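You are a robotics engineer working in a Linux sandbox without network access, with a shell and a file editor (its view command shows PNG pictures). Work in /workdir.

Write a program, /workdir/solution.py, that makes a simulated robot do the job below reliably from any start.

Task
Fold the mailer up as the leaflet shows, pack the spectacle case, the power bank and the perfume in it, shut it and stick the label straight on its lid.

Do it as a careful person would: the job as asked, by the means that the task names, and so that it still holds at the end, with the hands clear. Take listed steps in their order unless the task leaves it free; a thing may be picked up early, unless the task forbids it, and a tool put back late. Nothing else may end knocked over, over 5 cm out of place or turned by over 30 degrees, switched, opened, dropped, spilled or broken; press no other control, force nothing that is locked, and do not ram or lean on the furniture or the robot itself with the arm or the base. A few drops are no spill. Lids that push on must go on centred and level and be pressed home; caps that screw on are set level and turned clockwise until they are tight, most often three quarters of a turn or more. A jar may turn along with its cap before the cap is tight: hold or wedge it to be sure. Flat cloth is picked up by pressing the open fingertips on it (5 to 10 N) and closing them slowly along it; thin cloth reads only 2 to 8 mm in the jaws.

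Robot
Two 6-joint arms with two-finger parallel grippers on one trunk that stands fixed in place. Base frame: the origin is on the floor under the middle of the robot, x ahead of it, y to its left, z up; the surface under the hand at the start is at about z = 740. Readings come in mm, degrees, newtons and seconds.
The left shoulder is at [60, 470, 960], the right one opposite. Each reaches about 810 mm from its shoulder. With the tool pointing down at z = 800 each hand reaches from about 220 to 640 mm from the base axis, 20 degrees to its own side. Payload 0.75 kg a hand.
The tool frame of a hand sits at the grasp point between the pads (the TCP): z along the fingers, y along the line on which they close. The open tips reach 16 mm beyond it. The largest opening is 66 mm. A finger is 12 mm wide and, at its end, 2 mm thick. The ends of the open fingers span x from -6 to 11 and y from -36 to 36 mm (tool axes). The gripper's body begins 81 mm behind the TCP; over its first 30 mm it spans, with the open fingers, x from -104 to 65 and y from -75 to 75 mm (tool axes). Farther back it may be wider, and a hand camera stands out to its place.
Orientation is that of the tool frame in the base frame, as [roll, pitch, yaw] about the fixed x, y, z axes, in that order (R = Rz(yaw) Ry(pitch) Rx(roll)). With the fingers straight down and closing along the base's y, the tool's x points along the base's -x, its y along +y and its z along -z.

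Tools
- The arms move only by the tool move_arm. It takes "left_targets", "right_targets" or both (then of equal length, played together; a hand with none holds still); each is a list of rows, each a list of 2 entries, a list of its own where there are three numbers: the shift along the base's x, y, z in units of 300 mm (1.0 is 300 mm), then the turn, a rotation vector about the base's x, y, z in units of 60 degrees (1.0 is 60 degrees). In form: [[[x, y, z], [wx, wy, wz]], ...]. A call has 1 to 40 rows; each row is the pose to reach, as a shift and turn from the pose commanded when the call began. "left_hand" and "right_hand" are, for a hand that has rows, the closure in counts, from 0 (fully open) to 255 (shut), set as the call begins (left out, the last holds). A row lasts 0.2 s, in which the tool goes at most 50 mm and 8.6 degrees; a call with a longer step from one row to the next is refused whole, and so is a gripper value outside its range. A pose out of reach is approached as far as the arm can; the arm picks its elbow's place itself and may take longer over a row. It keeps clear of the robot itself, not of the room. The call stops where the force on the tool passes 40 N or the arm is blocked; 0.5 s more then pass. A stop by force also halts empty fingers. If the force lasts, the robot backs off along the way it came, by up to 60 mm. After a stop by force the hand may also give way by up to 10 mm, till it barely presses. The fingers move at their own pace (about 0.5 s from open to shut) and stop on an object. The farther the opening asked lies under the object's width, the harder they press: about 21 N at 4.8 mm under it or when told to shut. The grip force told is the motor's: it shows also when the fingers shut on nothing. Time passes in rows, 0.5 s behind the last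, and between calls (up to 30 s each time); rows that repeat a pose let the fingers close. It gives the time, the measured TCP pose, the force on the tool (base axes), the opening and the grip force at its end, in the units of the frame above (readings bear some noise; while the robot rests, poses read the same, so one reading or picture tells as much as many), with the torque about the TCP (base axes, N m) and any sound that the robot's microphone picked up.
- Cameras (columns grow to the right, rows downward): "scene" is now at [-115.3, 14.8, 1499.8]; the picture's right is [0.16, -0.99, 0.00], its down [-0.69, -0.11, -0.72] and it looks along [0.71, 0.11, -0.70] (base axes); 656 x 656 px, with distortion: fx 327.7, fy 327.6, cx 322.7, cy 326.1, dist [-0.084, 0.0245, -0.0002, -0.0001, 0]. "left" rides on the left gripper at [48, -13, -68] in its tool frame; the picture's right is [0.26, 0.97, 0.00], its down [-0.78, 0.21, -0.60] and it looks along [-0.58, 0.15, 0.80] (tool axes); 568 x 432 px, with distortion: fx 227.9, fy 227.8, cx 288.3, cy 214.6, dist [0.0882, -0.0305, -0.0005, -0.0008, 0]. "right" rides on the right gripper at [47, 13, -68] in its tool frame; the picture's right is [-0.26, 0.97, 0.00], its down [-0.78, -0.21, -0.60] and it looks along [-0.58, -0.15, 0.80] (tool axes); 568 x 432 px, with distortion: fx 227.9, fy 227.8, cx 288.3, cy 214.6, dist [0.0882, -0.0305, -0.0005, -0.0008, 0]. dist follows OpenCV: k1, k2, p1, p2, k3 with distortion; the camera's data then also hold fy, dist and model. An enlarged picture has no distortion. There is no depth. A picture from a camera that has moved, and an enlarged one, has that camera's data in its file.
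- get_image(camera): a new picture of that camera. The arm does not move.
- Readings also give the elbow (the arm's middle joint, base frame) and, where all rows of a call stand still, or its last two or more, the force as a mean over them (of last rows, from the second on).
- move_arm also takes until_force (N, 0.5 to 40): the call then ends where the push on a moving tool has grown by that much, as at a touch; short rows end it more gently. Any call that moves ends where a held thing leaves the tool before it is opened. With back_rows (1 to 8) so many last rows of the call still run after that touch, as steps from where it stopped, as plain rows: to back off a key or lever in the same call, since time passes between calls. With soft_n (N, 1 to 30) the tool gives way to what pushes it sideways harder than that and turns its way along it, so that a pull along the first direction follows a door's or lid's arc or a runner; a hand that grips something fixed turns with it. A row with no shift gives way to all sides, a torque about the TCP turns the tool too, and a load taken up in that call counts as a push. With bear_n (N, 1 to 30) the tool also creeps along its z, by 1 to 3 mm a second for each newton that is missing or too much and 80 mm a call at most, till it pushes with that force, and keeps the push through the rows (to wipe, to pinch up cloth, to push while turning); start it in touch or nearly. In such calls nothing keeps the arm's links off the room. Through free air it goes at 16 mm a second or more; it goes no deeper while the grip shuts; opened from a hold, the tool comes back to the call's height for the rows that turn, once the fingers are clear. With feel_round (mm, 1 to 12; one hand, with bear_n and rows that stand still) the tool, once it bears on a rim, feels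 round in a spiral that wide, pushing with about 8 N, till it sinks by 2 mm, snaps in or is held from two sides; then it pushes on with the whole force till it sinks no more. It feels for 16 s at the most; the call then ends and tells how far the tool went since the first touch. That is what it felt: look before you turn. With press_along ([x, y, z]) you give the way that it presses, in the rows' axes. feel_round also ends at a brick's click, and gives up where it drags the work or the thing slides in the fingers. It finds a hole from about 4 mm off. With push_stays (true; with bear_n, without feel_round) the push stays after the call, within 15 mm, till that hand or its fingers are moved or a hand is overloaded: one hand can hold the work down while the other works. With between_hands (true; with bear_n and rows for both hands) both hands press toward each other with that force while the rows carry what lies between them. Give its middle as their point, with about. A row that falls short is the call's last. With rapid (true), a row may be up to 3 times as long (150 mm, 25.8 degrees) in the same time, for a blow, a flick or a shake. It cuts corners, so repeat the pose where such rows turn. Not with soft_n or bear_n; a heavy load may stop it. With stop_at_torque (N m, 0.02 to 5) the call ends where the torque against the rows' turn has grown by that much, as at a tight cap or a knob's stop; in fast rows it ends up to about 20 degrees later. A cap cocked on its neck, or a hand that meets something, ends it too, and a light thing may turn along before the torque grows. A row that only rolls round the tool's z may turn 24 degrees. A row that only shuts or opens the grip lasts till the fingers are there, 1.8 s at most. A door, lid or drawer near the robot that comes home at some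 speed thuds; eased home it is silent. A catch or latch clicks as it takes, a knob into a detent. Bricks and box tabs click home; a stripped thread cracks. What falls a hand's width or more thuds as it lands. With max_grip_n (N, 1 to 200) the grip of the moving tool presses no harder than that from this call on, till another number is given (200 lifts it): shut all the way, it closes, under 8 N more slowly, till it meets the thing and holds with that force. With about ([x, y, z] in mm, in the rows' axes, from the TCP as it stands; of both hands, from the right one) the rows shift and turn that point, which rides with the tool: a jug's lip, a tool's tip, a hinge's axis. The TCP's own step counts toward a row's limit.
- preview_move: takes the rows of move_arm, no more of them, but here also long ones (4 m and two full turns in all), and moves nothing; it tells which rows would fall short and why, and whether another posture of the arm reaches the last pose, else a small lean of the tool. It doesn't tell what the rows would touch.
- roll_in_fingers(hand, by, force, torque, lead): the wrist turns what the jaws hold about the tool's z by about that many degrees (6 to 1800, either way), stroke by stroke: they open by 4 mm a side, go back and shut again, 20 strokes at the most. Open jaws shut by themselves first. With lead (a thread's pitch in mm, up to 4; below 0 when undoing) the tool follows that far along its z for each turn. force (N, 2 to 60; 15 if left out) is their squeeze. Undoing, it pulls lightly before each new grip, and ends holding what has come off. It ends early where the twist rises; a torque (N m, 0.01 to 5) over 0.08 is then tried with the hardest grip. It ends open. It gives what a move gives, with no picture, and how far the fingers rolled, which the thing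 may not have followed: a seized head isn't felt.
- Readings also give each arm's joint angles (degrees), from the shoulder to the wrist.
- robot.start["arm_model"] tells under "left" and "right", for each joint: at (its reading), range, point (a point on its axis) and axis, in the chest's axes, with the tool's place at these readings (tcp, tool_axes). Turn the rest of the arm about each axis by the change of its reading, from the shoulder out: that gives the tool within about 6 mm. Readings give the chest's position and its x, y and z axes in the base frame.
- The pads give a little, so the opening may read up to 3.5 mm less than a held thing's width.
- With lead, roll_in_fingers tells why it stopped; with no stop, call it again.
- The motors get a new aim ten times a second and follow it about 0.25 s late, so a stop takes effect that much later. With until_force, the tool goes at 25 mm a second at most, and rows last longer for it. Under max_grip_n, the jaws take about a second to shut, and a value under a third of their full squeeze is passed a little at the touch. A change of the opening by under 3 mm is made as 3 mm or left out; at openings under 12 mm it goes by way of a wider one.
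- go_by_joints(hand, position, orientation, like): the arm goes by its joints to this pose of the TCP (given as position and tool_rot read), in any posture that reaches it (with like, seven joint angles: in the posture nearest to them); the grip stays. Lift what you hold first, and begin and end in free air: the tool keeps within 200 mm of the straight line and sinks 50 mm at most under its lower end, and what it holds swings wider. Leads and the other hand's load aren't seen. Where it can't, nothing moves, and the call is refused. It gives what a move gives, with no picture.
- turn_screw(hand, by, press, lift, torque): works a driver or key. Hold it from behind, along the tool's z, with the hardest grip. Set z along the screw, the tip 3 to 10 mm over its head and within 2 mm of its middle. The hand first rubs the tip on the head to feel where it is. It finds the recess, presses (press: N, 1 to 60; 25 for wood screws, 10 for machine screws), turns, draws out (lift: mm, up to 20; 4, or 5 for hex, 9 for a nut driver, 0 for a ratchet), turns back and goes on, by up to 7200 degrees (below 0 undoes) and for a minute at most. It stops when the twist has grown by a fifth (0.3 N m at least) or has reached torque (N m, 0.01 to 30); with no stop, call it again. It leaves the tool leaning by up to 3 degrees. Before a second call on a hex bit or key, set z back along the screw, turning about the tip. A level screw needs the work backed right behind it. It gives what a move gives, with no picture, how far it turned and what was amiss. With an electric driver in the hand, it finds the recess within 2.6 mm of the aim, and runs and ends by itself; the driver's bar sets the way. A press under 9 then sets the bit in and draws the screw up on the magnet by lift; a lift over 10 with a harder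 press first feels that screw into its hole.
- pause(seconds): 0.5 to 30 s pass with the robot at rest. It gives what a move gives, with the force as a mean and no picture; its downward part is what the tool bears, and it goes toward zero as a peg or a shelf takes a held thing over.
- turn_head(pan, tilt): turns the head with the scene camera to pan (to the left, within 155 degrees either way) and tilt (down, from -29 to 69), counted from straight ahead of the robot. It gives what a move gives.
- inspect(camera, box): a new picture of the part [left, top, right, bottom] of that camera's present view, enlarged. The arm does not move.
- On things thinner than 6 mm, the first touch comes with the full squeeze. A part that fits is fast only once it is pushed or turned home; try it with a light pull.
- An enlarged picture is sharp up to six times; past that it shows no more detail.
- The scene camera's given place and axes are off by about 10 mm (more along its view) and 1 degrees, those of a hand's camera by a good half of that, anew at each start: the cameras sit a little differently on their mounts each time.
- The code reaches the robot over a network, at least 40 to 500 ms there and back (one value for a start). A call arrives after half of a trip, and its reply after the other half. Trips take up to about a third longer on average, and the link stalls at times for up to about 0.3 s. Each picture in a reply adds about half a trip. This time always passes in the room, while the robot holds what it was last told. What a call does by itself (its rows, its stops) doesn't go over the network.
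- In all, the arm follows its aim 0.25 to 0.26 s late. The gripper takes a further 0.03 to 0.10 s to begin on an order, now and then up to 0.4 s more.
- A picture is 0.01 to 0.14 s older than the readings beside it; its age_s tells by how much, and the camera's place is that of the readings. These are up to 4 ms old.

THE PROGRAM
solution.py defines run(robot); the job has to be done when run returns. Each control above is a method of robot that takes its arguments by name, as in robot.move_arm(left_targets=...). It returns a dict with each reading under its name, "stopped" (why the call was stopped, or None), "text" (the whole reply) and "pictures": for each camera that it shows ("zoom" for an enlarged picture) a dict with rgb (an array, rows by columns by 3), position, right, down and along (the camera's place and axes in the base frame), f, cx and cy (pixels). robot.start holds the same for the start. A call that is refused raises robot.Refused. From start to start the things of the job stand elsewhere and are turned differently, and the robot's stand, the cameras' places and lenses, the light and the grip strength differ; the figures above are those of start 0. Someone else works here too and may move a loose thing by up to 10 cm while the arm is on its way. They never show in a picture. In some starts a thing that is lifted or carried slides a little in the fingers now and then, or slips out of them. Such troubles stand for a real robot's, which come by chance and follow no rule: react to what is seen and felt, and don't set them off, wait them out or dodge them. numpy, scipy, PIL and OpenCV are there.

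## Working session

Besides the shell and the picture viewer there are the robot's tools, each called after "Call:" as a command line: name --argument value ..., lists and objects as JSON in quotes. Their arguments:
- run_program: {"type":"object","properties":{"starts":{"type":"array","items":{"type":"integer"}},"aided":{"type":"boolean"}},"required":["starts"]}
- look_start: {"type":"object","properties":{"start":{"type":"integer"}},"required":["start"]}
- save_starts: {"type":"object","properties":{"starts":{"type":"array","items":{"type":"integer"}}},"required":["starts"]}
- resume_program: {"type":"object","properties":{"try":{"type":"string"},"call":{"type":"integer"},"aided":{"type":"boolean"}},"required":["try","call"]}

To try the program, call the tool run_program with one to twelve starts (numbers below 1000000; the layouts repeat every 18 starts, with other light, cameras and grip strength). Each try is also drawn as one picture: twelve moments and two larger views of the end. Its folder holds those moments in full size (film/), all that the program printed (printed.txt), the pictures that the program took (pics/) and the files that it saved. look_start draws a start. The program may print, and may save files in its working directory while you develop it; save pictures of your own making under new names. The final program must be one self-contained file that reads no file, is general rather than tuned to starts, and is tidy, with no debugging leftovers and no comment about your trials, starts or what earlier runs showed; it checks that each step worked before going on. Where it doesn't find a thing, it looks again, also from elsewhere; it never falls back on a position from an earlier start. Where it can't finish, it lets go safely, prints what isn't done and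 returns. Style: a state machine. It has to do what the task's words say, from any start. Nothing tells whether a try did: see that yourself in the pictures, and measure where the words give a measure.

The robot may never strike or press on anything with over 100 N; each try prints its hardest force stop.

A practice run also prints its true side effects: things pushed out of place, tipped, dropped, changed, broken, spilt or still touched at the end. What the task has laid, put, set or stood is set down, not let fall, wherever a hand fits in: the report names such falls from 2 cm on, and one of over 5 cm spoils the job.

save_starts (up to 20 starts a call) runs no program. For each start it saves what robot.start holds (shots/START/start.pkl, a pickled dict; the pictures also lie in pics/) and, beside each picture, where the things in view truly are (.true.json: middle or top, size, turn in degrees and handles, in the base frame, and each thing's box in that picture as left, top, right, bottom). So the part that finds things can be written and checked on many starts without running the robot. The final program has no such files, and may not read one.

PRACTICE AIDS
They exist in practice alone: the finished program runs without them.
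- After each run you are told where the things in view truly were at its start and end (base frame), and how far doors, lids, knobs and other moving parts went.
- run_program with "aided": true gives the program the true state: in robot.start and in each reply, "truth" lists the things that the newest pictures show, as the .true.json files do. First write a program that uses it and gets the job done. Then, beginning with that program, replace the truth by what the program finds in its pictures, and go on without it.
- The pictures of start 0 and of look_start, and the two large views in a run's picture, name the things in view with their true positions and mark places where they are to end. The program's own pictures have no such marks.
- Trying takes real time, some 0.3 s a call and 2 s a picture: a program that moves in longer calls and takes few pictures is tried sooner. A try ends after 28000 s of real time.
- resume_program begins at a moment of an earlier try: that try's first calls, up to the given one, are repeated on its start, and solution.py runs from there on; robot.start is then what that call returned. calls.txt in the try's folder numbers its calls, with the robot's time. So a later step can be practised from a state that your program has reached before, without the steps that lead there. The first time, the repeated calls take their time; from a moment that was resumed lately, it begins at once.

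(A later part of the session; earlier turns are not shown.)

```bash
cd /workdir/dev && cat job.py && cat job0.py hand.py
```

```text
# ---------------------------------------------------------------- the state machine

# Where the mailer is to stand for each stage (x, y, turn), and the zones round it (x from, x to, y from, y to, in its
# axes) that its flaps and the hands then need.
FLAPS, WALLS = (-56, 56, -228, 228), (-62, 70, -105, 105)
STANDS = {"back wall": ((315, 0, 20), (FLAPS, (59, 295, -140, 140))),
          "front wall": ((414, 10, -2), (FLAPS, (-110, 80, -240, 0))),
          "left side": ((390, -5, -16), (FLAPS, (-30, 60, 0, 275))),
          "right flap": ((390, 125, 16), (WALLS, (-20, 70, -344, 0))),
          "right roll": ((390, 75, 16), (WALLS, (-90, 20, -285, 0))),
          "packing": ((380, 20, 0), (WALLS,))}

# What a state does; and after trouble: the creases to look at, the part that a hand keeps hold of lest the mailer tip
# over, and the state in which to go on, if another.
State = namedtuple("State", "action creases held fallback", defaults=[None, None, None])


class Job(Labeller):
    """Each state does one step and checks it. After trouble the hands withdraw and the step is tried anew."""

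    def __init__(self, robot):
        super().__init__(robot)
        self.stands = {}

    def do_plan(self):
        """Chooses places for the mailer that keep clear of the goods and the label's feeder."""
        edge = np.array([(a, b, 0) for t in np.linspace(-0.5, 0.5, 15) for s in (-0.5, 0.5) for a, b in ((t, s), (s, t))])
        things = np.vstack([self.seek_good(good).at(edge * good.size) for good in GOODS]
                           + [self.seek_label().at(edge * [120, 118, 0] + [51, 0, 0])])
        self.park(*HANDS)

        def clearance(place, zones):
            x, y, _ = place.local(things).T
            return min(np.max([x0 - x, x - x1, y0 - y, y - y1], 0).min() for x0, x1, y0, y1 in zones)

        for stage, (usual, zones) in STANDS.items():
            places = [Place(*usual).changed((0, y, 0)) for y in sorted(range(-40, 61, 5), key=abs)]
            self.stands[stage] = max(places, key=lambda place: min(15, clearance(place, zones)))
            say('   stand', stage, self.stands[stage].origin, clearance(self.stands[stage], zones))

    def bring_blank(self, stage, *creases):
        """Drags the blank till it lies near its place."""
        for _ in range(3):
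            if self.box.near(self.stands[stage], 14, 4):
                return
            self.drag(self.stands[stage])
            self.see(*creases)
        require(self.box.near(self.stands[stage], 30, 8), "the mailer does not slide")

    def bring_box(self, hand, grip, stage, force, *creases):
        """Slides the mailer to its place by the hand that pinches it."""
        self.carry(hand, grip, self.stands[stage], force)
        self.see(*creases)
        require(self.box.near(self.stands[stage], 25, 7), "the mailer does not slide")

    def do_lid_edge(self):
        for _ in range(5):
            self.bring_blank("back wall", "lid")
            if self.angles["lid"] + self.angles["back"] >= 2.5:
                return
            self.lift_lid()
            self.see("lid")
        require(self.angles["lid"] >= 2.5, "the lid has fallen back flat")

    def do_back_wall(self):
        self.raise_back_wall()
        self.clear()
        self.expect({"back": (26, 70)})

    def do_front_edge(self):
        self.bring_blank("front wall", "back")
        for _ in range(4):
            if self.angles["front"] >= 9:
                return
            self.lift_front_wall()
            self.see("front", "back")
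        require(self.angles["front"] >= 6, "the front wall has fallen back flat")

    def do_front_wall(self):
        self.raise_front_wall()
        self.clear()
        self.angles.update({f"{side} front ear": -41.0 for side in HANDS})
        self.expect({"front": (77, 104)}, "back", "left front ear", "right front ear")

    def do_front_ear(self, side):
        hand, holder = self.pair(side)
        self.take_front_wall(holder)
        self.fold_front_ear(hand)
        self.expect({f"{side} front ear": (72, 108)}, "back")

    def do_back_ear(self, side):
        hand, holder = self.pair(side)
        self.take_front_wall(holder)
        self.fold_back_ear(hand, self.angles["back"])
        self.expect({f"{side} back ear": (68, 108)}, "back")

    def do_left_flap(self):
        holder, hinge, (point, R) = self.right, Crease((59, 45, 0), (-1, 0, 0), 0), self.wall_grip()

        def change_hold():
            self.leave_front_wall(holder)
            self.angles.update({"left outer": 90.0, "left top": 80.0})
            self.see("back")
            self.take_back_ear(holder)

        self.take_front_wall(holder)
        self.bring_box(holder, (point, R), "left side", 14, "back")
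        self.raise_side(self.left, holder, (point, R), (hinge.carry(16, point), hinge.turn(16) @ R), 8, change_hold)
        self.expect({"left outer": (30, 70), "left top": (24, 70)})

    def do_left_roll(self):
        holder, heard = self.right, self.rig.clicks
        self.take_back_ear(holder)
        self.draw_back_wall(holder, 68)
        self.roll_side(self.left, lambda: self.draw_back_wall(holder, 88))
        self.latch(self.left, heard)
        self.straighten_lid(self.left)
        self.leave_back_ear(holder)
        self.rolled("left")

    def do_right_flap(self):
        holder, hinge, (point, R) = self.left, Crease((0, 99.4, 0), (0, -1, 0), 0), self.roll_grip()
        self.take_roll(holder)
        self.bring_box(holder, (point, R), "right flap", 10, "back", "lid")
        self.raise_side(self.right, holder, (point, R), (hinge.carry(7, vec(*point)), self.roll_grip(10)[1]), 19, lambda: None)
        self.expect({"right outer": (30, 70), "right top": (24, 70)})

    def do_right_roll(self):
        heard = self.rig.clicks
        self.take_roll(self.left)
        self.bring_box(self.left, self.roll_grip(), "right roll", 14, "right outer", "right top")
        self.roll_side(self.right, lambda: None)
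        self.latch(self.right, heard)
        self.leave_roll(self.right)
        self.rolled("right")

    def rolled(self, side):
        self.angles.update({"front": 90.0, "back": 90.0, f"{side} front ear": 90.0, f"{side} back ear": 90.0,
                            f"{side} outer": 90.0, f"{side} top": 85.0, f"{side} inner": 95.0})

    def do_place(self):
        self.take_roll(self.left)
        self.carry(self.left, self.roll_grip(), self.stands["packing"], 4)
        self.leave_roll(self.left)
        self.clear()
        self.expect({"left outer": (80, 100), "right outer": (80, 100)}, "lid")
        self.park(*HANDS)

    def do_pack(self, good):
        put = self.take_good(good)
        self.put_good(good, put)
        for _ in range(2):
            aside = self.check_packed(good)
            say('   aside', aside)
            if abs(aside) + good.size[0] / 2 < 78 or good is not GOODS[-1]:
                return
            self.shift_packed(good, put, aside)

    def do_wing(self, side):
        hand, holder = self.pair(side)
        self.fold_wing(hand, holder, self.angles["lid"])
        self.clear()
        self.expect({f"{side} wing": (78, 108)}, "lid")

    def do_tuck(self):
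        self.hold_rim(self.right)
        self.crease_tuck(self.left, self.angles["lid"])
        self.expect({"tuck": (28, 62)}, "lid")

    def do_shut(self):
        self.hold_rim(self.right)
        self.steer_tuck(self.left, self.angles["lid"], self.angles["tuck"])
        self.right.let_go(130)
        self.holding["right"] = None
        self.clear()
        self.check_shut()

    def do_peel(self):
        self.park(*HANDS)
        self.peel_label()

    def do_lay(self):
        self.lay_label(*self.aim_label())

    def do_press(self):
        self.press_label()
        self.park(*HANDS)
        self.check_label()

    def pair(self, side):
        """The hand on a side and the other one."""
        return self.hands[::SIDE[side]]

    def withdraw(self, keep=(), held=None):
        """Lets go of everything, but for what the hands to keep are carrying and a part that is to stay held, and takes
        the hands off the mailer."""
        self.rig.take(self.robot.pause(seconds=1.5))
        if self.arms["left"].gap < 12:
            self.taken.pop("left", None)
        hands = [hand for hand in self.hands if not held or self.holding[hand.name] != held]
        for hand in hands:
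            (p, R), name = hand.arm.pose(), hand.name
            hand.arm.trim = np.zeros(3)
            self.rig.go(name, (p, R))
            if name in self.taken:
                hand.rise(150, step=12)
                if name not in keep:
                    self.put_back(name)
            elif p[2] < TABLE + 150:
                self.rig.grip(name, min(OPEN, hand.arm.gap + 20), max_grip_n=200)
                self.rig.go(name, (p - R[:, 2] * 30 + UP * 20, R), step=12)
                hand.rise(150, step=20)
            self.holding[name] = None
            self.rig.jump(name, hand.arm.aim)
        if self.box:
            self.clear(*[hand for hand in hands if hand.name not in self.taken])

    def recover(self, state):
        self.withdraw(["right"], state.held)
        if state.creases is not None:
            self.see(*state.creases)

    def states(self):
        """The states by name, in their order."""
        ears = (("front", self.do_front_ear), ("back", self.do_back_ear))
        return {
            "find the mailer": State(self.survey),
            "calibrate": State(self.calibrate, fallback="find the mailer"),
            "find the other things": State(self.do_plan),
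            "lift the lid": State(self.do_lid_edge, ["lid"]),
            "raise the back wall": State(self.do_back_wall, ["back", "lid"], fallback="lift the lid"),
            "lift the front wall": State(self.do_front_edge, ["front", "back"]),
            "raise the front wall": State(self.do_front_wall, ["front", "back"], fallback="lift the front wall"),
            **{f"fold the {side} {end} ear": State(partial(action, side), ["back", f"{side} {end} ear"], "front")
               for side in HANDS[::-1] for end, action in ears},
            "raise the left flap": State(self.do_left_flap, ["back", "left outer", "left top"], "front"),
            "roll the left wall": State(self.do_left_roll, ["back", "left outer", "left top", "left inner"], "ear"),
            "raise the right flap": State(self.do_right_flap, ["right outer", "right top"]),
            "roll the right wall": State(self.do_right_roll, ["right outer", "right top", "right inner"]),
            "place the mailer": State(self.do_place, ["lid"]),
            **{f"pack the {good.name}": State(partial(self.do_pack, good), ["lid"]) for good in GOODS},
            **{f"fold the {side} wing": State(partial(self.do_wing, side), ["lid", f"{side} wing"]) for side in HANDS},
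            "fold the tuck": State(self.do_tuck, ["lid", "tuck"]),
            "shut the lid": State(self.do_shut, ["lid", "tuck"]),
            "peel the label": State(self.do_peel, []),
            "lay the label": State(self.do_lay),
            "press the label on": State(self.do_press),
        }

    def run(self, step="find the mailer"):
        states, troubles, recovering = self.states(), Counter(), False
        order = [*states, "done"]
        while step != "done":
            try:
                if recovering:
                    self.recover(states[step])
                    step, recovering = states[step].fallback or step, False
                else:
                    self.enter(step)
                    states[step].action()
                    step = order[order.index(step) + 1]
            except (Trouble, self.robot.Refused) as trouble:
                say(f"TROUBLE {step}: {trouble}")
                self.mark('trouble', self.left)
                troubles[step] += 1
                recovering = True
                if troubles[step] >= TRIES:
                    with suppress(Trouble, self.robot.Refused):
                        self.withdraw()
                    print(f"Stopped, as {trouble}. Not done: " + ", ".join(order[order.index(step):-1]) + ".")
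                    return
        print("The mailer is folded, packed, shut and labelled.")


# ---------------------------------------------------------------- the job

# Where each hand looks at the blank from: fingertip x, y, z by the blank's axes; heading, lean and roll of the left hand.
STATIONS = ((70, 90, 170, -60, 10, -90), (40, 120, 130, -90, 40, -90), (-40, 40, 110, -40, 45, -50),
            (130, 60, 120, -130, 40, -130), (20, 20, 100, -90, 25, -150), (-30, 180, 110, -60, 20, -40),
            (150, 10, 110, -70, 35, -80), (0, 200, 100, -100, 45, -110), (-60, 0, 120, -20, 30, -110),
            (60, 100, 80, -80, 5, -30))


class Setup:
    """Finds the blank and learns from it where the hands and the cameras truly are."""

    def __init__(self, robot):
        self.robot, self.rig = robot, Rig(robot)
        self.arms = self.rig.arms
        self.box, self.angles = None, dict.fromkeys(WHOLE, 0.0)
        self.covers = {}        # the corners, in the mailer's axes, of what lies in it or on it

    def park(self, *hands):
        self.rig.move({hand: self.rig.by_joints(hand, (vec(270, 440 * SIDE[hand], 1040), DOWN)) for hand in hands})

    def views(self, hand, middle, half):
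        """Pictures of the table on a hand's side: first the scene camera's, then that hand's from several places."""
        self.park(hand)
        yield self.rig.look("scene", middle, half)
        for x, y in ((270, 440), (250, 270), (360, 400)):
            self.rig.go(hand, *self.rig.by_joints(hand, (vec(x, y * SIDE[hand], 1010), DOWN)))
            yield self.rig.look(hand)

    def survey(self):
        for hand in HANDS:
            self.rig.jump(hand, self.arms[hand].pose())
        self.park(*HANDS)
        for pan, tilt in ((5, 56), (25, 50), (-20, 50)):
            self.rig.take(self.robot.turn_head(pan=pan, tilt=tilt))
            self.box, score = find_blank(self.rig.look("scene"))
            if score > 0.5:
                return
        raise Trouble("the flat mailer is not in sight")

    def stations(self, hand):
        """The poses from which a hand looks at the blank, each drawn toward its shoulder as far as its reach asks."""
        s, home = SIDE[hand], unit((shoulder(hand) - self.box.origin) * [1, 1, 0])
        for x, y, z, heading, lean, roll in STATIONS:
            p, R = pose_at(self.box.at(x, s * y, z), leaning(s * heading, lean, s * roll))
            far = np.linalg.norm(p - R[:, 2] * HAND_LENGTH - shoulder(hand)) > 480
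            poses = [(p + home * by, R) for by in ((0, 30, 60, 90, 120) if far else (0,))]
            yield from [pose for pose in poses if self.arms[hand].room(*pose) >= 8 and off_platform(pose) > 10][:1]

    def calibrate(self):
        rig, rough, sightings = self.rig, self.box, []
        for hand in HANDS:
            arm, own = self.arms[hand], []
            for pose in self.stations(hand):
                before = arm.aim
                try:
                    rig.go(hand, *rig.by_joints(hand, pose))
                except Halt:
                    rig.jump(hand, before)
                    continue
                arm.learn_sag()
                view = rig.look(hand)
                if own:
                    sighting = Sighting(view, self.box, (30, 20, 12, 6, 3, 2) if len(own) < 3 else (12, 6, 3, 2))
                else:
                    sighting = Sighting(view, find_blank(view)[0] or self.box, (45, 30, 20, 12, 6, 3, 2))
                if sighting.count < 40:
                    continue
                own.append(sighting)
                self.box, misses = adjust_arms(self.arms, sightings + own, self.box, rough)
                arm.aim = arm.pose(arm.aim_q)
            if len(own) < 5:
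                raise Trouble(f"the {hand} hand's camera does not see the mailer well")
            sightings += own
            self.park(hand)
        say('cal', misses)
        self.box, misses = adjust_arms(self.arms, [s for s, miss in zip(sightings, misses) if miss < 5], self.box, rough)
        say('cal', misses)
        for arm in self.arms.values():
            arm.aim = arm.pose(arm.aim_q)
        view = rig.look("scene", self.box.at(90, 0, 0), 290)
        seen = find_blank(view)[0]
        require(seen and seen.near(rough, 15, 5), "the mailer has moved")
        pose = self.box.camera_seeing(seen, view.pose)
        view.pose = pose
        by = fit_outline(view, lambda v: view.project(self.box.at(FLAT_EDGES), moved(pose, v)), vec(30, 30, 30, 2, 2, 2),
                         (20, 10, 5, 2))[0]
        pose = moved(pose, by)
        rig.scene_error = np.r_[pose[0] - view.told[0], rotvec(pose[1] @ view.told[1].T)]
        rig.scene.pose = moved(rig.scene.told, rig.scene_error)
        if np.linalg.norm(rig.scene_error[:3]) > 45 or np.linalg.norm(rig.scene_error[3:]) > 4 or np.median(misses) > 2:
            raise Trouble("the cameras do not agree on where the mailer is")

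    def see(self, *creases):
        """Measures where the mailer is and how the named creases stand. Gives what the picture shows."""
        shape = Shape(self.box, self.angles)
        for margin in (50, 150):
            points = shape.points()
            low, high = points.min(0), points.max(0)
            view = self.rig.look("scene", (low + high) / 2, max(180, (high - low).max() / 2) + margin)
            seen = Evidence(view, [self.box.at(corners) for corners in self.covers.values()])
            shape = seen.measure(shape, creases)
            self.seen(shape, creases, seen.misfit(shape))
            if seen.misfit(shape) < 0.1:
                self.box, self.angles = shape.place, shape.angles
                return seen
        raise Trouble("the mailer does not look as it should")

    def expect(self, limits, *creases):
        """Checks by sight that creases stand within limits, and measures others along with them."""
        self.angles.update({name: np.mean(limit) for name, limit in limits.items()})
        self.see(*creases, *limits)
        for name, (low, high) in limits.items():
            if not low <= self.angles[name] <= high:
                raise Trouble(f"the {name} crease stands at {self.angles[name]:.0f} degrees")


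# ---------------------------------------------------------------- a hand at the mailer

FINGER = vec(0, 34, 16)     # the tip of the open gripper's working finger


class Hand:
    """A hand at work on the mailer. It is told everything in the mailer's axes, as if it were the left hand."""

    def __init__(self, job, name):
        self.job, self.name, self.rig, self.arm = job, name, job.rig, job.rig.arms[name]
        self.mirror = MIRROR[name]

    def pose(self, point, R, offset=TIP):
        m, box = self.mirror, self.job.box
        return pose_at(box.at(m * point), box.R @ (m[:, None] * R * m), m * offset)

    def where(self, offset=TIP):
        return self.mirror * self.job.box.local(self.arm.point(self.mirror * offset))

    def miss(self):
        return self.mirror * (self.rig.miss(self.name) @ self.job.box.R)

    def go(self, *stops, offset=TIP, push=(0, 0, 0), braced=0.0, grip=None, **options):
        """Leads a point of the tool through stops, each a place and the tool's axes. With braced, the other hand
        pushes back with that share of the level push."""
        paths = {self.name: [self.pose(*stop, offset) for stop in stops]}
        pushes = {self.name: self.job.box.way(self.mirror * np.atleast_2d(push))}
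        if braced:
            other = self.rig.arms[OTHER[self.name]]
            paths[other.hand] = [other.aim]
            pushes[other.hand] = pushes[self.name] * vec(-braced, -braced, 0) + UP * other.push[2]
        self.rig.move(paths, pivot=self.mirror * offset, push=pushes, grip=None if grip is None else {self.name: grip},
                      **options)

    def travel(self, *stops, offset=TIP, **options):
        """Goes by the joints to the first stop and straight on through the others."""
        poses = [self.pose(*stop, offset) for stop in stops]
        self.rig.go(self.name, *self.rig.by_joints(self.name, poses[0]), *poses[1:], **options)

    def settle(self, offset=TIP):
        self.rig.settle(self.name, self.mirror * offset)

    def rise(self, height, **options):
        self.arm.trim = np.zeros(3)
        self.rig.shift(self.name, UP * max(0.0, TABLE + height - self.arm.aim[0][2]), **options)

    def hold(self, x, y, R, z=CARD + 1, force=12.0, grip=SHUT):
        """Presses the fingertips on the card."""
        self.travel(((x, y, z + 80), R), ((x, y, z + 7), R), grip=grip)
        self.go(((x, y, z), R), step=4)
        self.go(((x, y, z), R), push=(0, 0, -force))

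    def let_go(self, height=90.0):
        self.rig.shift(self.name, UP * 6, step=6)
        self.rise(height)
```

```bash
cd /workdir/dev && cat pack.py shut.py
```

```text
# ---------------------------------------------------------------- packing

# Each of the goods: its colour, its size and the radius of its edges; the middle of its underside in the mailer and its axes there; and the ways to
# hold it (which way round the hand is, and its pitch along the thing), which all keep the hand off the lid.
Good = namedtuple("Good", "name colour size rounding slot axes holds")
GOODS = (Good("power bank", "black", vec(85, 50, 20), 3, vec(3, 28, CARD), np.eye(3), ((-1, 21), (-1, 15))),
         Good("perfume", "green", vec(75, 34, 26), 0.5, vec(2, -36, CARD), np.eye(3), ((-1, 21), (-1, 15))),
         Good("spectacle case", "red", vec(135, 48, 26), 7, vec(-6, 0, CARD + 26), Ry(-8) @ Rx(-3) @ Rz(-90), ((1, 8), (-1, 8))))

DEPTH = 14      # how far the fingertips reach below the top of a thing
RIM = 64.4      # the height of the mailer's walls
# The hand as boxes in the tool's axes: lower and upper fingers, rail, motor, camera and wrist.
HAND_PARTS = np.array([((-18, -48, -50), (18, 48, -17)), ((-31, -61, -70), (31, 61, -50)), ((-35, -78, -105), (35, 78, -70)),
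                       ((-104, -25, -135), (-35, 25, -85)), ((35, -25, -85), (65, 25, -60)), ((-38, -38, -215), (38, 38, -105))], float)
HAND_CORNERS = np.array([corner for part in HAND_PARTS for corner in product(*part.T)])


def hold_axes(side, pitch):
    return Ry(-pitch) @ axes(-UP, vec(0, side, 0))


def off_points(pose, points):
    """By how much a hand at this pose clears some points."""
    local = (points - pose[0]) @ pose[1]
    return np.maximum(HAND_PARTS[:, None, 0] - local, local - HAND_PARTS[:, None, 1]).max(2).min()


def off_platform(pose):
    """By how much a hand at this pose clears the robot's platform."""
    return (pose[0] + HAND_CORNERS @ pose[1].T - [PLATFORM[0], 0, PLATFORM[1]])[:, ::2].max(1).min()


class Packer(Folder):
    """Puts the goods into the mailer with the left hand."""

    def __init__(self, robot):
        super().__init__(robot)
        self.taken = {}     # for a hand that carries a thing, the pose at which it took it

    def seek_good(self, good):
        """The place of one of the goods on the table."""
        def on_table(x, y):
            return 150 < x < 750 and -100 < y < 750 and (np.abs(self.box.local(vec(x, y, TABLE))[:2]) > (75, 105)).any()

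        for view in self.views("left", vec(390, 410, TABLE), 300):
            score, place = find_block(view, good, on_table)
            say('   seek', good.name, view.hand, round(score, 2), place and place.origin, place and place.angle)
            if score > 0.6:
                return fit_block(view, place, good, (8, 5, 3))
        raise Trouble(f"the {good.name} is not in sight")

    def off_mailer(self, poses):
        """By how much a hand clears the mailer at these poses."""
        points = Shape(self.box, self.angles).points()
        return min(off_points(pose, points) for pose in poses)

    def slot_pose(self, good, side, pitch):
        """The pose of the hand that holds a thing in its slot."""
        return pose_at(self.box.at(good.slot + good.axes[:, 2] * (good.size[2] - DEPTH)), self.box.R @ good.axes @ hold_axes(side, pitch))

    def plan_grasp(self, good, place):
        """The poses at which the hand takes a thing and sets it down."""
        arm, best = self.arms["left"], (0.0, None)
        for half_turn, (side, pitch), lean in product((0, 180), good.holds, (0, 9, -9, 18, -18)):
            take = pose_at(place.at(0, 0, good.size[2] - DEPTH), Rz(place.angle + half_turn) @ Rx(lean) @ hold_axes(side, pitch))
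            put = self.slot_pose(good, side, pitch)
            room = min(arm.room(p + UP * up, R) for p, R in (take, put) for up in (0, 90))
            if room > 4 and off_platform(take) > 3 and OPEN / 2 * abs(take[1][2, 1]) < good.size[2] - DEPTH:
                free = self.off_mailer([(take[0] + UP * up, take[1]) for up in (0, 45, 90, 130)])
                score = (100 + min(room, 20) + pitch - 2 * abs(lean) + 3 * min(free - 20, 0)
                         - np.linalg.norm(rotvec(take[1] @ arm.aim[1].T)) / 30)
                best = max(best, (score, (take, put)), key=lambda pair: pair[0])
        require(best[1], f"no grasp reaches the {good.name}")
        return best[1]

    def sight_good(self, good, last):
        """The place of a thing at or near its last one, by the hand's camera or else by the scene camera."""
        for camera in (("left",), ("scene", last.origin, 220)):
            view = self.rig.look(*camera)
            score, rough = find_block(view, good, lambda x, y: np.linalg.norm(vec(x, y, TABLE) - last.origin) < 140)
            say('   sight', camera[0], round(score, 2))
            if score > 0.65:
                return fit_block(view, rough, good, (12, 8, 5, 4))
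        raise Trouble(f"the {good.name} is not where it was")

    def draw_out(self, good, place):
        """Slides a thing away from the platform with the fingertips pressed on it."""
        rig, (p, R) = self.rig, pose_at(place.at(0, 0, good.size[2]), Ry(10) @ DOWN)
        rig.go("left", *self.way_round((p + UP * 130, R)), (p + UP * 10, R), grip=SHUT)
        rig.go("left", (p, R), step=4, push=-6 * UP)
        self.mark('drawing', self.left)
        rig.shift("left", vec(290 - place.origin[0], 0, 0), step=8, push=(3, 0, -6))
        rig.shift("left", UP * 6, step=6)
        rig.shift("left", UP * 124)

    def close_in(self, good):
        """Comes down over a thing, following it by the hand's camera. Gives its place."""
        rig, place, distance = self.rig, self.seek_good(good), 130
        if place.origin[0] < PLATFORM[0] + 64:
            self.draw_out(good, place)
            place = self.seek_good(good)
        for _ in range(6):
            p, R = self.plan_grasp(good, place)[0]
            rig.go("left", *self.way_round((p + UP * distance, R)), grip=OPEN)
            before, place = place, self.sight_good(good, place)
            say('   fit', distance, place.origin - before.origin, wrap(place.angle - before.angle, 180))
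            if distance == 40 and place.near(before, 8, 6, 180):
                return place
            distance = 40 if place.near(before, 25, 15, 180) else 130
        raise Trouble(f"the {good.name} does not lie still")

    def way_round(self, pose):
        """Poses on the left hand's way to a pose that keep it off the mailer's lid."""
        rig, arm = self.rig, self.arms["left"]
        start, low, ways = arm.aim, min(arm.aim[0][2], pose[0][2]), []
        for vias in ([], [(vec(310, 310, low + 20), pose[1])], [(start[0] + vec(0, 70, 20), start[1]), (vec(310, 380, low + 20), pose[1])]):
            way = [start]
            with suppress(Trouble):
                for stop in (*vias, pose):
                    way += [raised(step, low) for step in rig.by_joints("left", stop, way[-1])]
                ways.append((min(self.off_mailer(way), 20), way[1:]))
        require(ways, "the left hand does not reach")
        return max(ways, key=lambda pair: pair[0])[1]

    def take_good(self, good):
        """Takes a thing off the table. Gives the pose at which to set it down."""
        rig, arm = self.rig, self.arms["left"]
        (p, R), put = self.plan_grasp(good, self.close_in(good))
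        rig.go("left", *self.way_round((p + UP * 40, R)), (p + UP * 24, R))
        rig.settle("left")
        for height in (10, 5, 0):
            rig.go("left", (p + UP * height, R), step=5)
            say('   down', rig.miss("left"), arm.force)
            require(rig.miss("left")[2] > -2.5 or arm.force[2] < 12, f"a finger came down on the {good.name}")
        rig.grip("left", SHUT, rest=6, max_grip_n=9)
        self.mark('gripped', self.left)
        require(np.abs(arm.gap - good.size[1:]).min() < 5, f"the {good.name} is not between the fingers")
        self.taken["left"] = p, R
        rig.go("left", (p + UP * 90, R), step=15, carrying=True)
        require(np.abs(arm.gap - good.size[1:]).min() < 5, f"the {good.name} has slipped out of the fingers")
        return put

    def set_down(self, hand, pose):
        """Lowers what a hand carries from just above its place, and lets go of it."""
        rig, (p, R) = self.rig, pose
        rig.go(hand, (p + UP * 8, R), step=12, carrying=True)
        rig.settle(hand)
        rig.go(hand, (p - UP * 2, R), step=4, push=-2 * UP)
        self.mark('set', self.left)
        rig.go(hand, pose, grip=self.arms[hand].gap + 9, rest=2, max_grip_n=200)
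        self.taken.pop(hand, None)

    def way_in(self, good, put):
        """The poses by which the hand comes from beside the mailer to above a slot."""
        rim = put[0] + UP * (70 - good.slot[2]) + self.box.way(-0.5 * good.slot[2], 0, 0)
        return [(rim + self.box.way(by), put[1]) for by in ((-50, 170, 18), (-22, 12, 18), (0, 0, 5))]

    def put_good(self, good, put):
        beside, *way = self.way_in(good, put)
        self.rig.go("left", *self.way_round(beside), *way, step=25, carrying=True)
        self.rig.settle("left")
        self.mark('over', self.left)
        self.set_down("left", put)
        self.rig.go("left", *self.way_in(good, put)[::-1], step=25)

    def put_back(self, hand):
        """Sets what a hand still carries down where it took it."""
        pose = self.taken[hand]
        self.rig.go(hand, *self.rig.over(hand, pose, TABLE + 150), step=25)
        self.set_down(hand, pose)
        self.rig.shift(hand, UP * 100)

    def check_packed(self, good):
        """Checks by sight that a thing is in the mailer. Gives how far to the left of its slot it lies."""
        self.park("left")
        corners = good.slot + (CORNERS * (good.size + [16, 16, 0])) @ good.axes.T
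        self.covers[good.name] = corners
        view = self.see("lid").view
        opening = filled(view, self.box.at(CORNERS * [115, 179, 0] + UP * RIM))
        share = (coloured(view, good.colour) & opening).sum() / (filled(view, self.box.at(corners)) & opening).sum()
        say('   packed', round(share, 2))
        require(share > 0.15, f"the {good.name} is not in the mailer")
        seen = view.on_level(np.argwhere(coloured(view, good.colour) & opening)[:, ::-1], TABLE + good.slot[2] + good.size[2] - 5)
        return np.percentile(self.box.local(seen)[:, 1], (1, 99)).mean() - good.slot[1]

    def shift_packed(self, good, put, by):
        """Takes hold of a thing that lies this far to the left of its slot, and moves it there."""
        rig, (p, R) = self.rig, put
        aside = p + self.box.way(0, by, 0)
        beside, *way = self.way_in(good, (aside, R))
        rig.go("left", *self.way_round(beside), *way, grip=good.size[1] + 14)
        rig.settle("left")
        rig.go("left", (aside + UP * 8, R), (aside, R), step=8)
        rig.grip("left", SHUT, rest=6, max_grip_n=9)
        rig.go("left", (aside + UP * 4, R), (p + UP * 4, R), step=4)
        self.set_down("left", put)
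        rig.go("left", *self.way_in(good, put)[::-1], step=25)


# ---------------------------------------------------------------- shutting

def lid(y=0.0):
    return Crease((60, y, RIM), UP, 173, up=(-1, 0, 0))


def tuck(lid_angle, y=0.0):
    return Crease(lid(y).point(lid_angle, 116.5), lid().turn(lid_angle) @ UP, 164, up=lid().turn(lid_angle) @ lid().up)


def wing(lid_angle):
    return Crease(lid(86.5).point(lid_angle, 56), (0, 1, 0), 105, up=lid().turn(lid_angle) @ lid().up)


class Shutter(Packer):
    """Folds the lid's flaps and shuts it."""

    def fold_wing(self, hand, holder, rest):
        """Leads a wing round with the front finger and squeezes it against the lid."""
        give, heading = curve({0: rest, 15: rest + 7, 60: rest + 7, 120: rest}), curve({20: 18, 110: 0})

        def stop(t):
            return wing(give(t)).point(t, 38, 2), Rz(heading(t)) @ axes(vec(0, -1, -0.42), vec(1, 0, 0))

        upright = Ry(-21) @ axes(-UP, vec(0, -1, 0))
        holder.travel(((-50, 190, 135), upright), ((-35, 60, 135), upright), grip=SHUT)
        holder.hold(-12, 20, upright, z=CARD + 52, force=8)
        self.mark('held', holder)
        start, R = wing(rest).point(-42, 50), stop(0)[1]
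        hand.travel((start + vec(10, 70, 30), R), (start, R), offset=INNER, grip=OPEN)
        hand.settle(INNER)
        self.mark('behind', hand, INNER)
        for angles in (arc(-25, 20, 14), arc(30, 50, 14), arc(60, 90, 14), arc(100, 135, 14)):
            hand.go(*map(stop, angles), offset=INNER, step=12, push=[wing(rest).force(t, 36) * (t > -10) for t in angles])
            self.mark('led', hand, INNER)
        pinch, R = wing(rest).point(180, 33, 1.4), stop(180)[1]
        hand.go((pinch, R), grip=SHUT, rest=3, step=8)
        self.mark('squeezed', hand)
        hand.go((pinch, R), grip=OPEN, rest=1)
        hand.go((pinch + vec(0, 110, 15), R), step=20)
        holder.let_go(130)
        holder.go(((-50, 190, 135), upright))

    def hold_rim(self, hand):
        if self.holding[hand.name] != "rim":
            hand.hold(-5, 95, leaning(-90, 35, 180), z=RIM + 2, force=9)
            self.holding[hand.name] = "rim"

    def crease_tuck(self, hand, rest):
        """Pinches the tuck from the side and turns it forward."""
        def pinch(t, out=0.0):
            crease = tuck(rest + t / 40, 66)
            R = crease.turn(1.05 * t) @ axes(vec(0, -1, 0), crease.up)
            return crease.point(t, 27) - R[:, 2] * out, R

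        hand.travel(pinch(0, 90), pinch(0), grip=50)
        hand.settle()
        self.rig.grip(hand.name, SHUT)
        hand.go(*map(pinch, arc(0, 92)), step=14, rest=1)
        self.mark('rolled', hand)
        hand.go(*map(pinch, arc(92, 48, 15)), step=14)
        hand.go(pinch(48), grip=16, rest=1)
        hand.go(pinch(48, 70))

    def steer_tuck(self, hand, rest, bent):
        """With one finger on the tuck and one on the lid, swings the lid down and leads the tuck in behind the front wall."""
        def astride(lid_angle, angle):
            on_tuck = tuck(lid_angle, -24).point(angle, 37, CARD / 2)
            across = on_tuck - lid(-24).point(lid_angle, 90, CARD / 2)
            pitch, gap = max(-10, np.degrees(np.arctan2(-across[2], -across[0]))), np.linalg.norm(across)
            R = Ry(-pitch) @ Rx(-np.interp(lid_angle + angle, (50, 135), (30, 8))) @ axes(-UP, vec(1, 0, 0))
            return (on_tuck + R[:, 1] * gap / 2, R), gap

        def force(lid_angle, angle):
            crease, on_tuck = tuck(lid_angle), min(3.3 * (angle - bent), 215) / 37
            left = min(20 + 3.5 * (lid_angle - rest), 165) - on_tuck * (37 + 116.5 * np.cos(np.radians(angle)))
            return crease.turn(angle) @ crease.up * on_tuck + crease.up * max(0.0, left) / 90

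        (point, R), gap = astride(rest, bent)
        hand.travel((point + vec(0, 170, 50), R), (point + UP * 40, R), (point + UP * 10, R), grip=gap)
        hand.settle()
        self.mark('above', hand)
        more = np.zeros(3)
        for leg in ([(0, bent), (20, bent + 7)], [(32, bent + 11), (42, bent + 15)], [(46, 80)], [(46, 92)], [(46, 104)],
                    [(47, 113)], [(53, 113)], [(59, 112)], [(64, 110)], [(68, 107)], [(71, 104)], [(73, 101)]):
            leg = [(max(rest, lid_angle), angle) for lid_angle, angle in leg]
            hand.go(*[astride(*at)[0] for at in leg], grip=astride(*leg[-1])[1], step=6, rest=1, braced=0.7,
                    push=[force(*at) + more for at in leg])
            more = np.clip(more + 0.3 * hand.miss(), -6, 6)
            say('   miss', hand.miss(), more)
            self.mark(f'steer{tuple(map(round, leg[-1]))}', hand)
        R, finger = Ry(-8) @ Rx(-12) @ axes(-UP, vec(1, 0, 0)), vec(0, hand.arm.opening / 2, 16)
        hand.go((lid(-24).point(75, 90, CARD / 2), R), offset=finger, push=-4 * UP, step=6, braced=0.7)
        self.mark('turned', hand)
        for angle, down in ((78, 3), (85, 4), (90, 6), (91, 12)):
            hand.go((lid(-24).point(angle, 96, CARD / 2), R), offset=FINGER, grip=OPEN, step=6, push=-down * UP, rest=1)
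            self.mark('down', hand, FINGER)
        hand.let_go(130)

    def check_shut(self):
        """Looks along the lid from the side: from above, a lid that has sprung open has the outline of a shut one."""
        self.left.travel(((0, 240, 135), leaning(-90, 50)), grip=OPEN)
        view, shut = self.rig.look("left"), {**self.angles, "lid": 90.0, "tuck": 90.0}
        card = Evidence(view).votes > 0
        above = cv2.dilate(Shape(self.box, shut).cover(view), np.ones((9, 9))) == 0
        shares = {angle: card[above & (Shape(self.box, {**shut, "lid": angle}).cover(view) > 0)].mean() for angle in (55, 65, 75)}
        say('   lid shares', shares)
        self.clear(self.left)
        self.angles = shut if max(shares.values()) < 0.6 else {**shut, "lid": 50.0, "tuck": 44.0}
        require(self.angles is shut, "the lid has sprung open")
        self.see()
```

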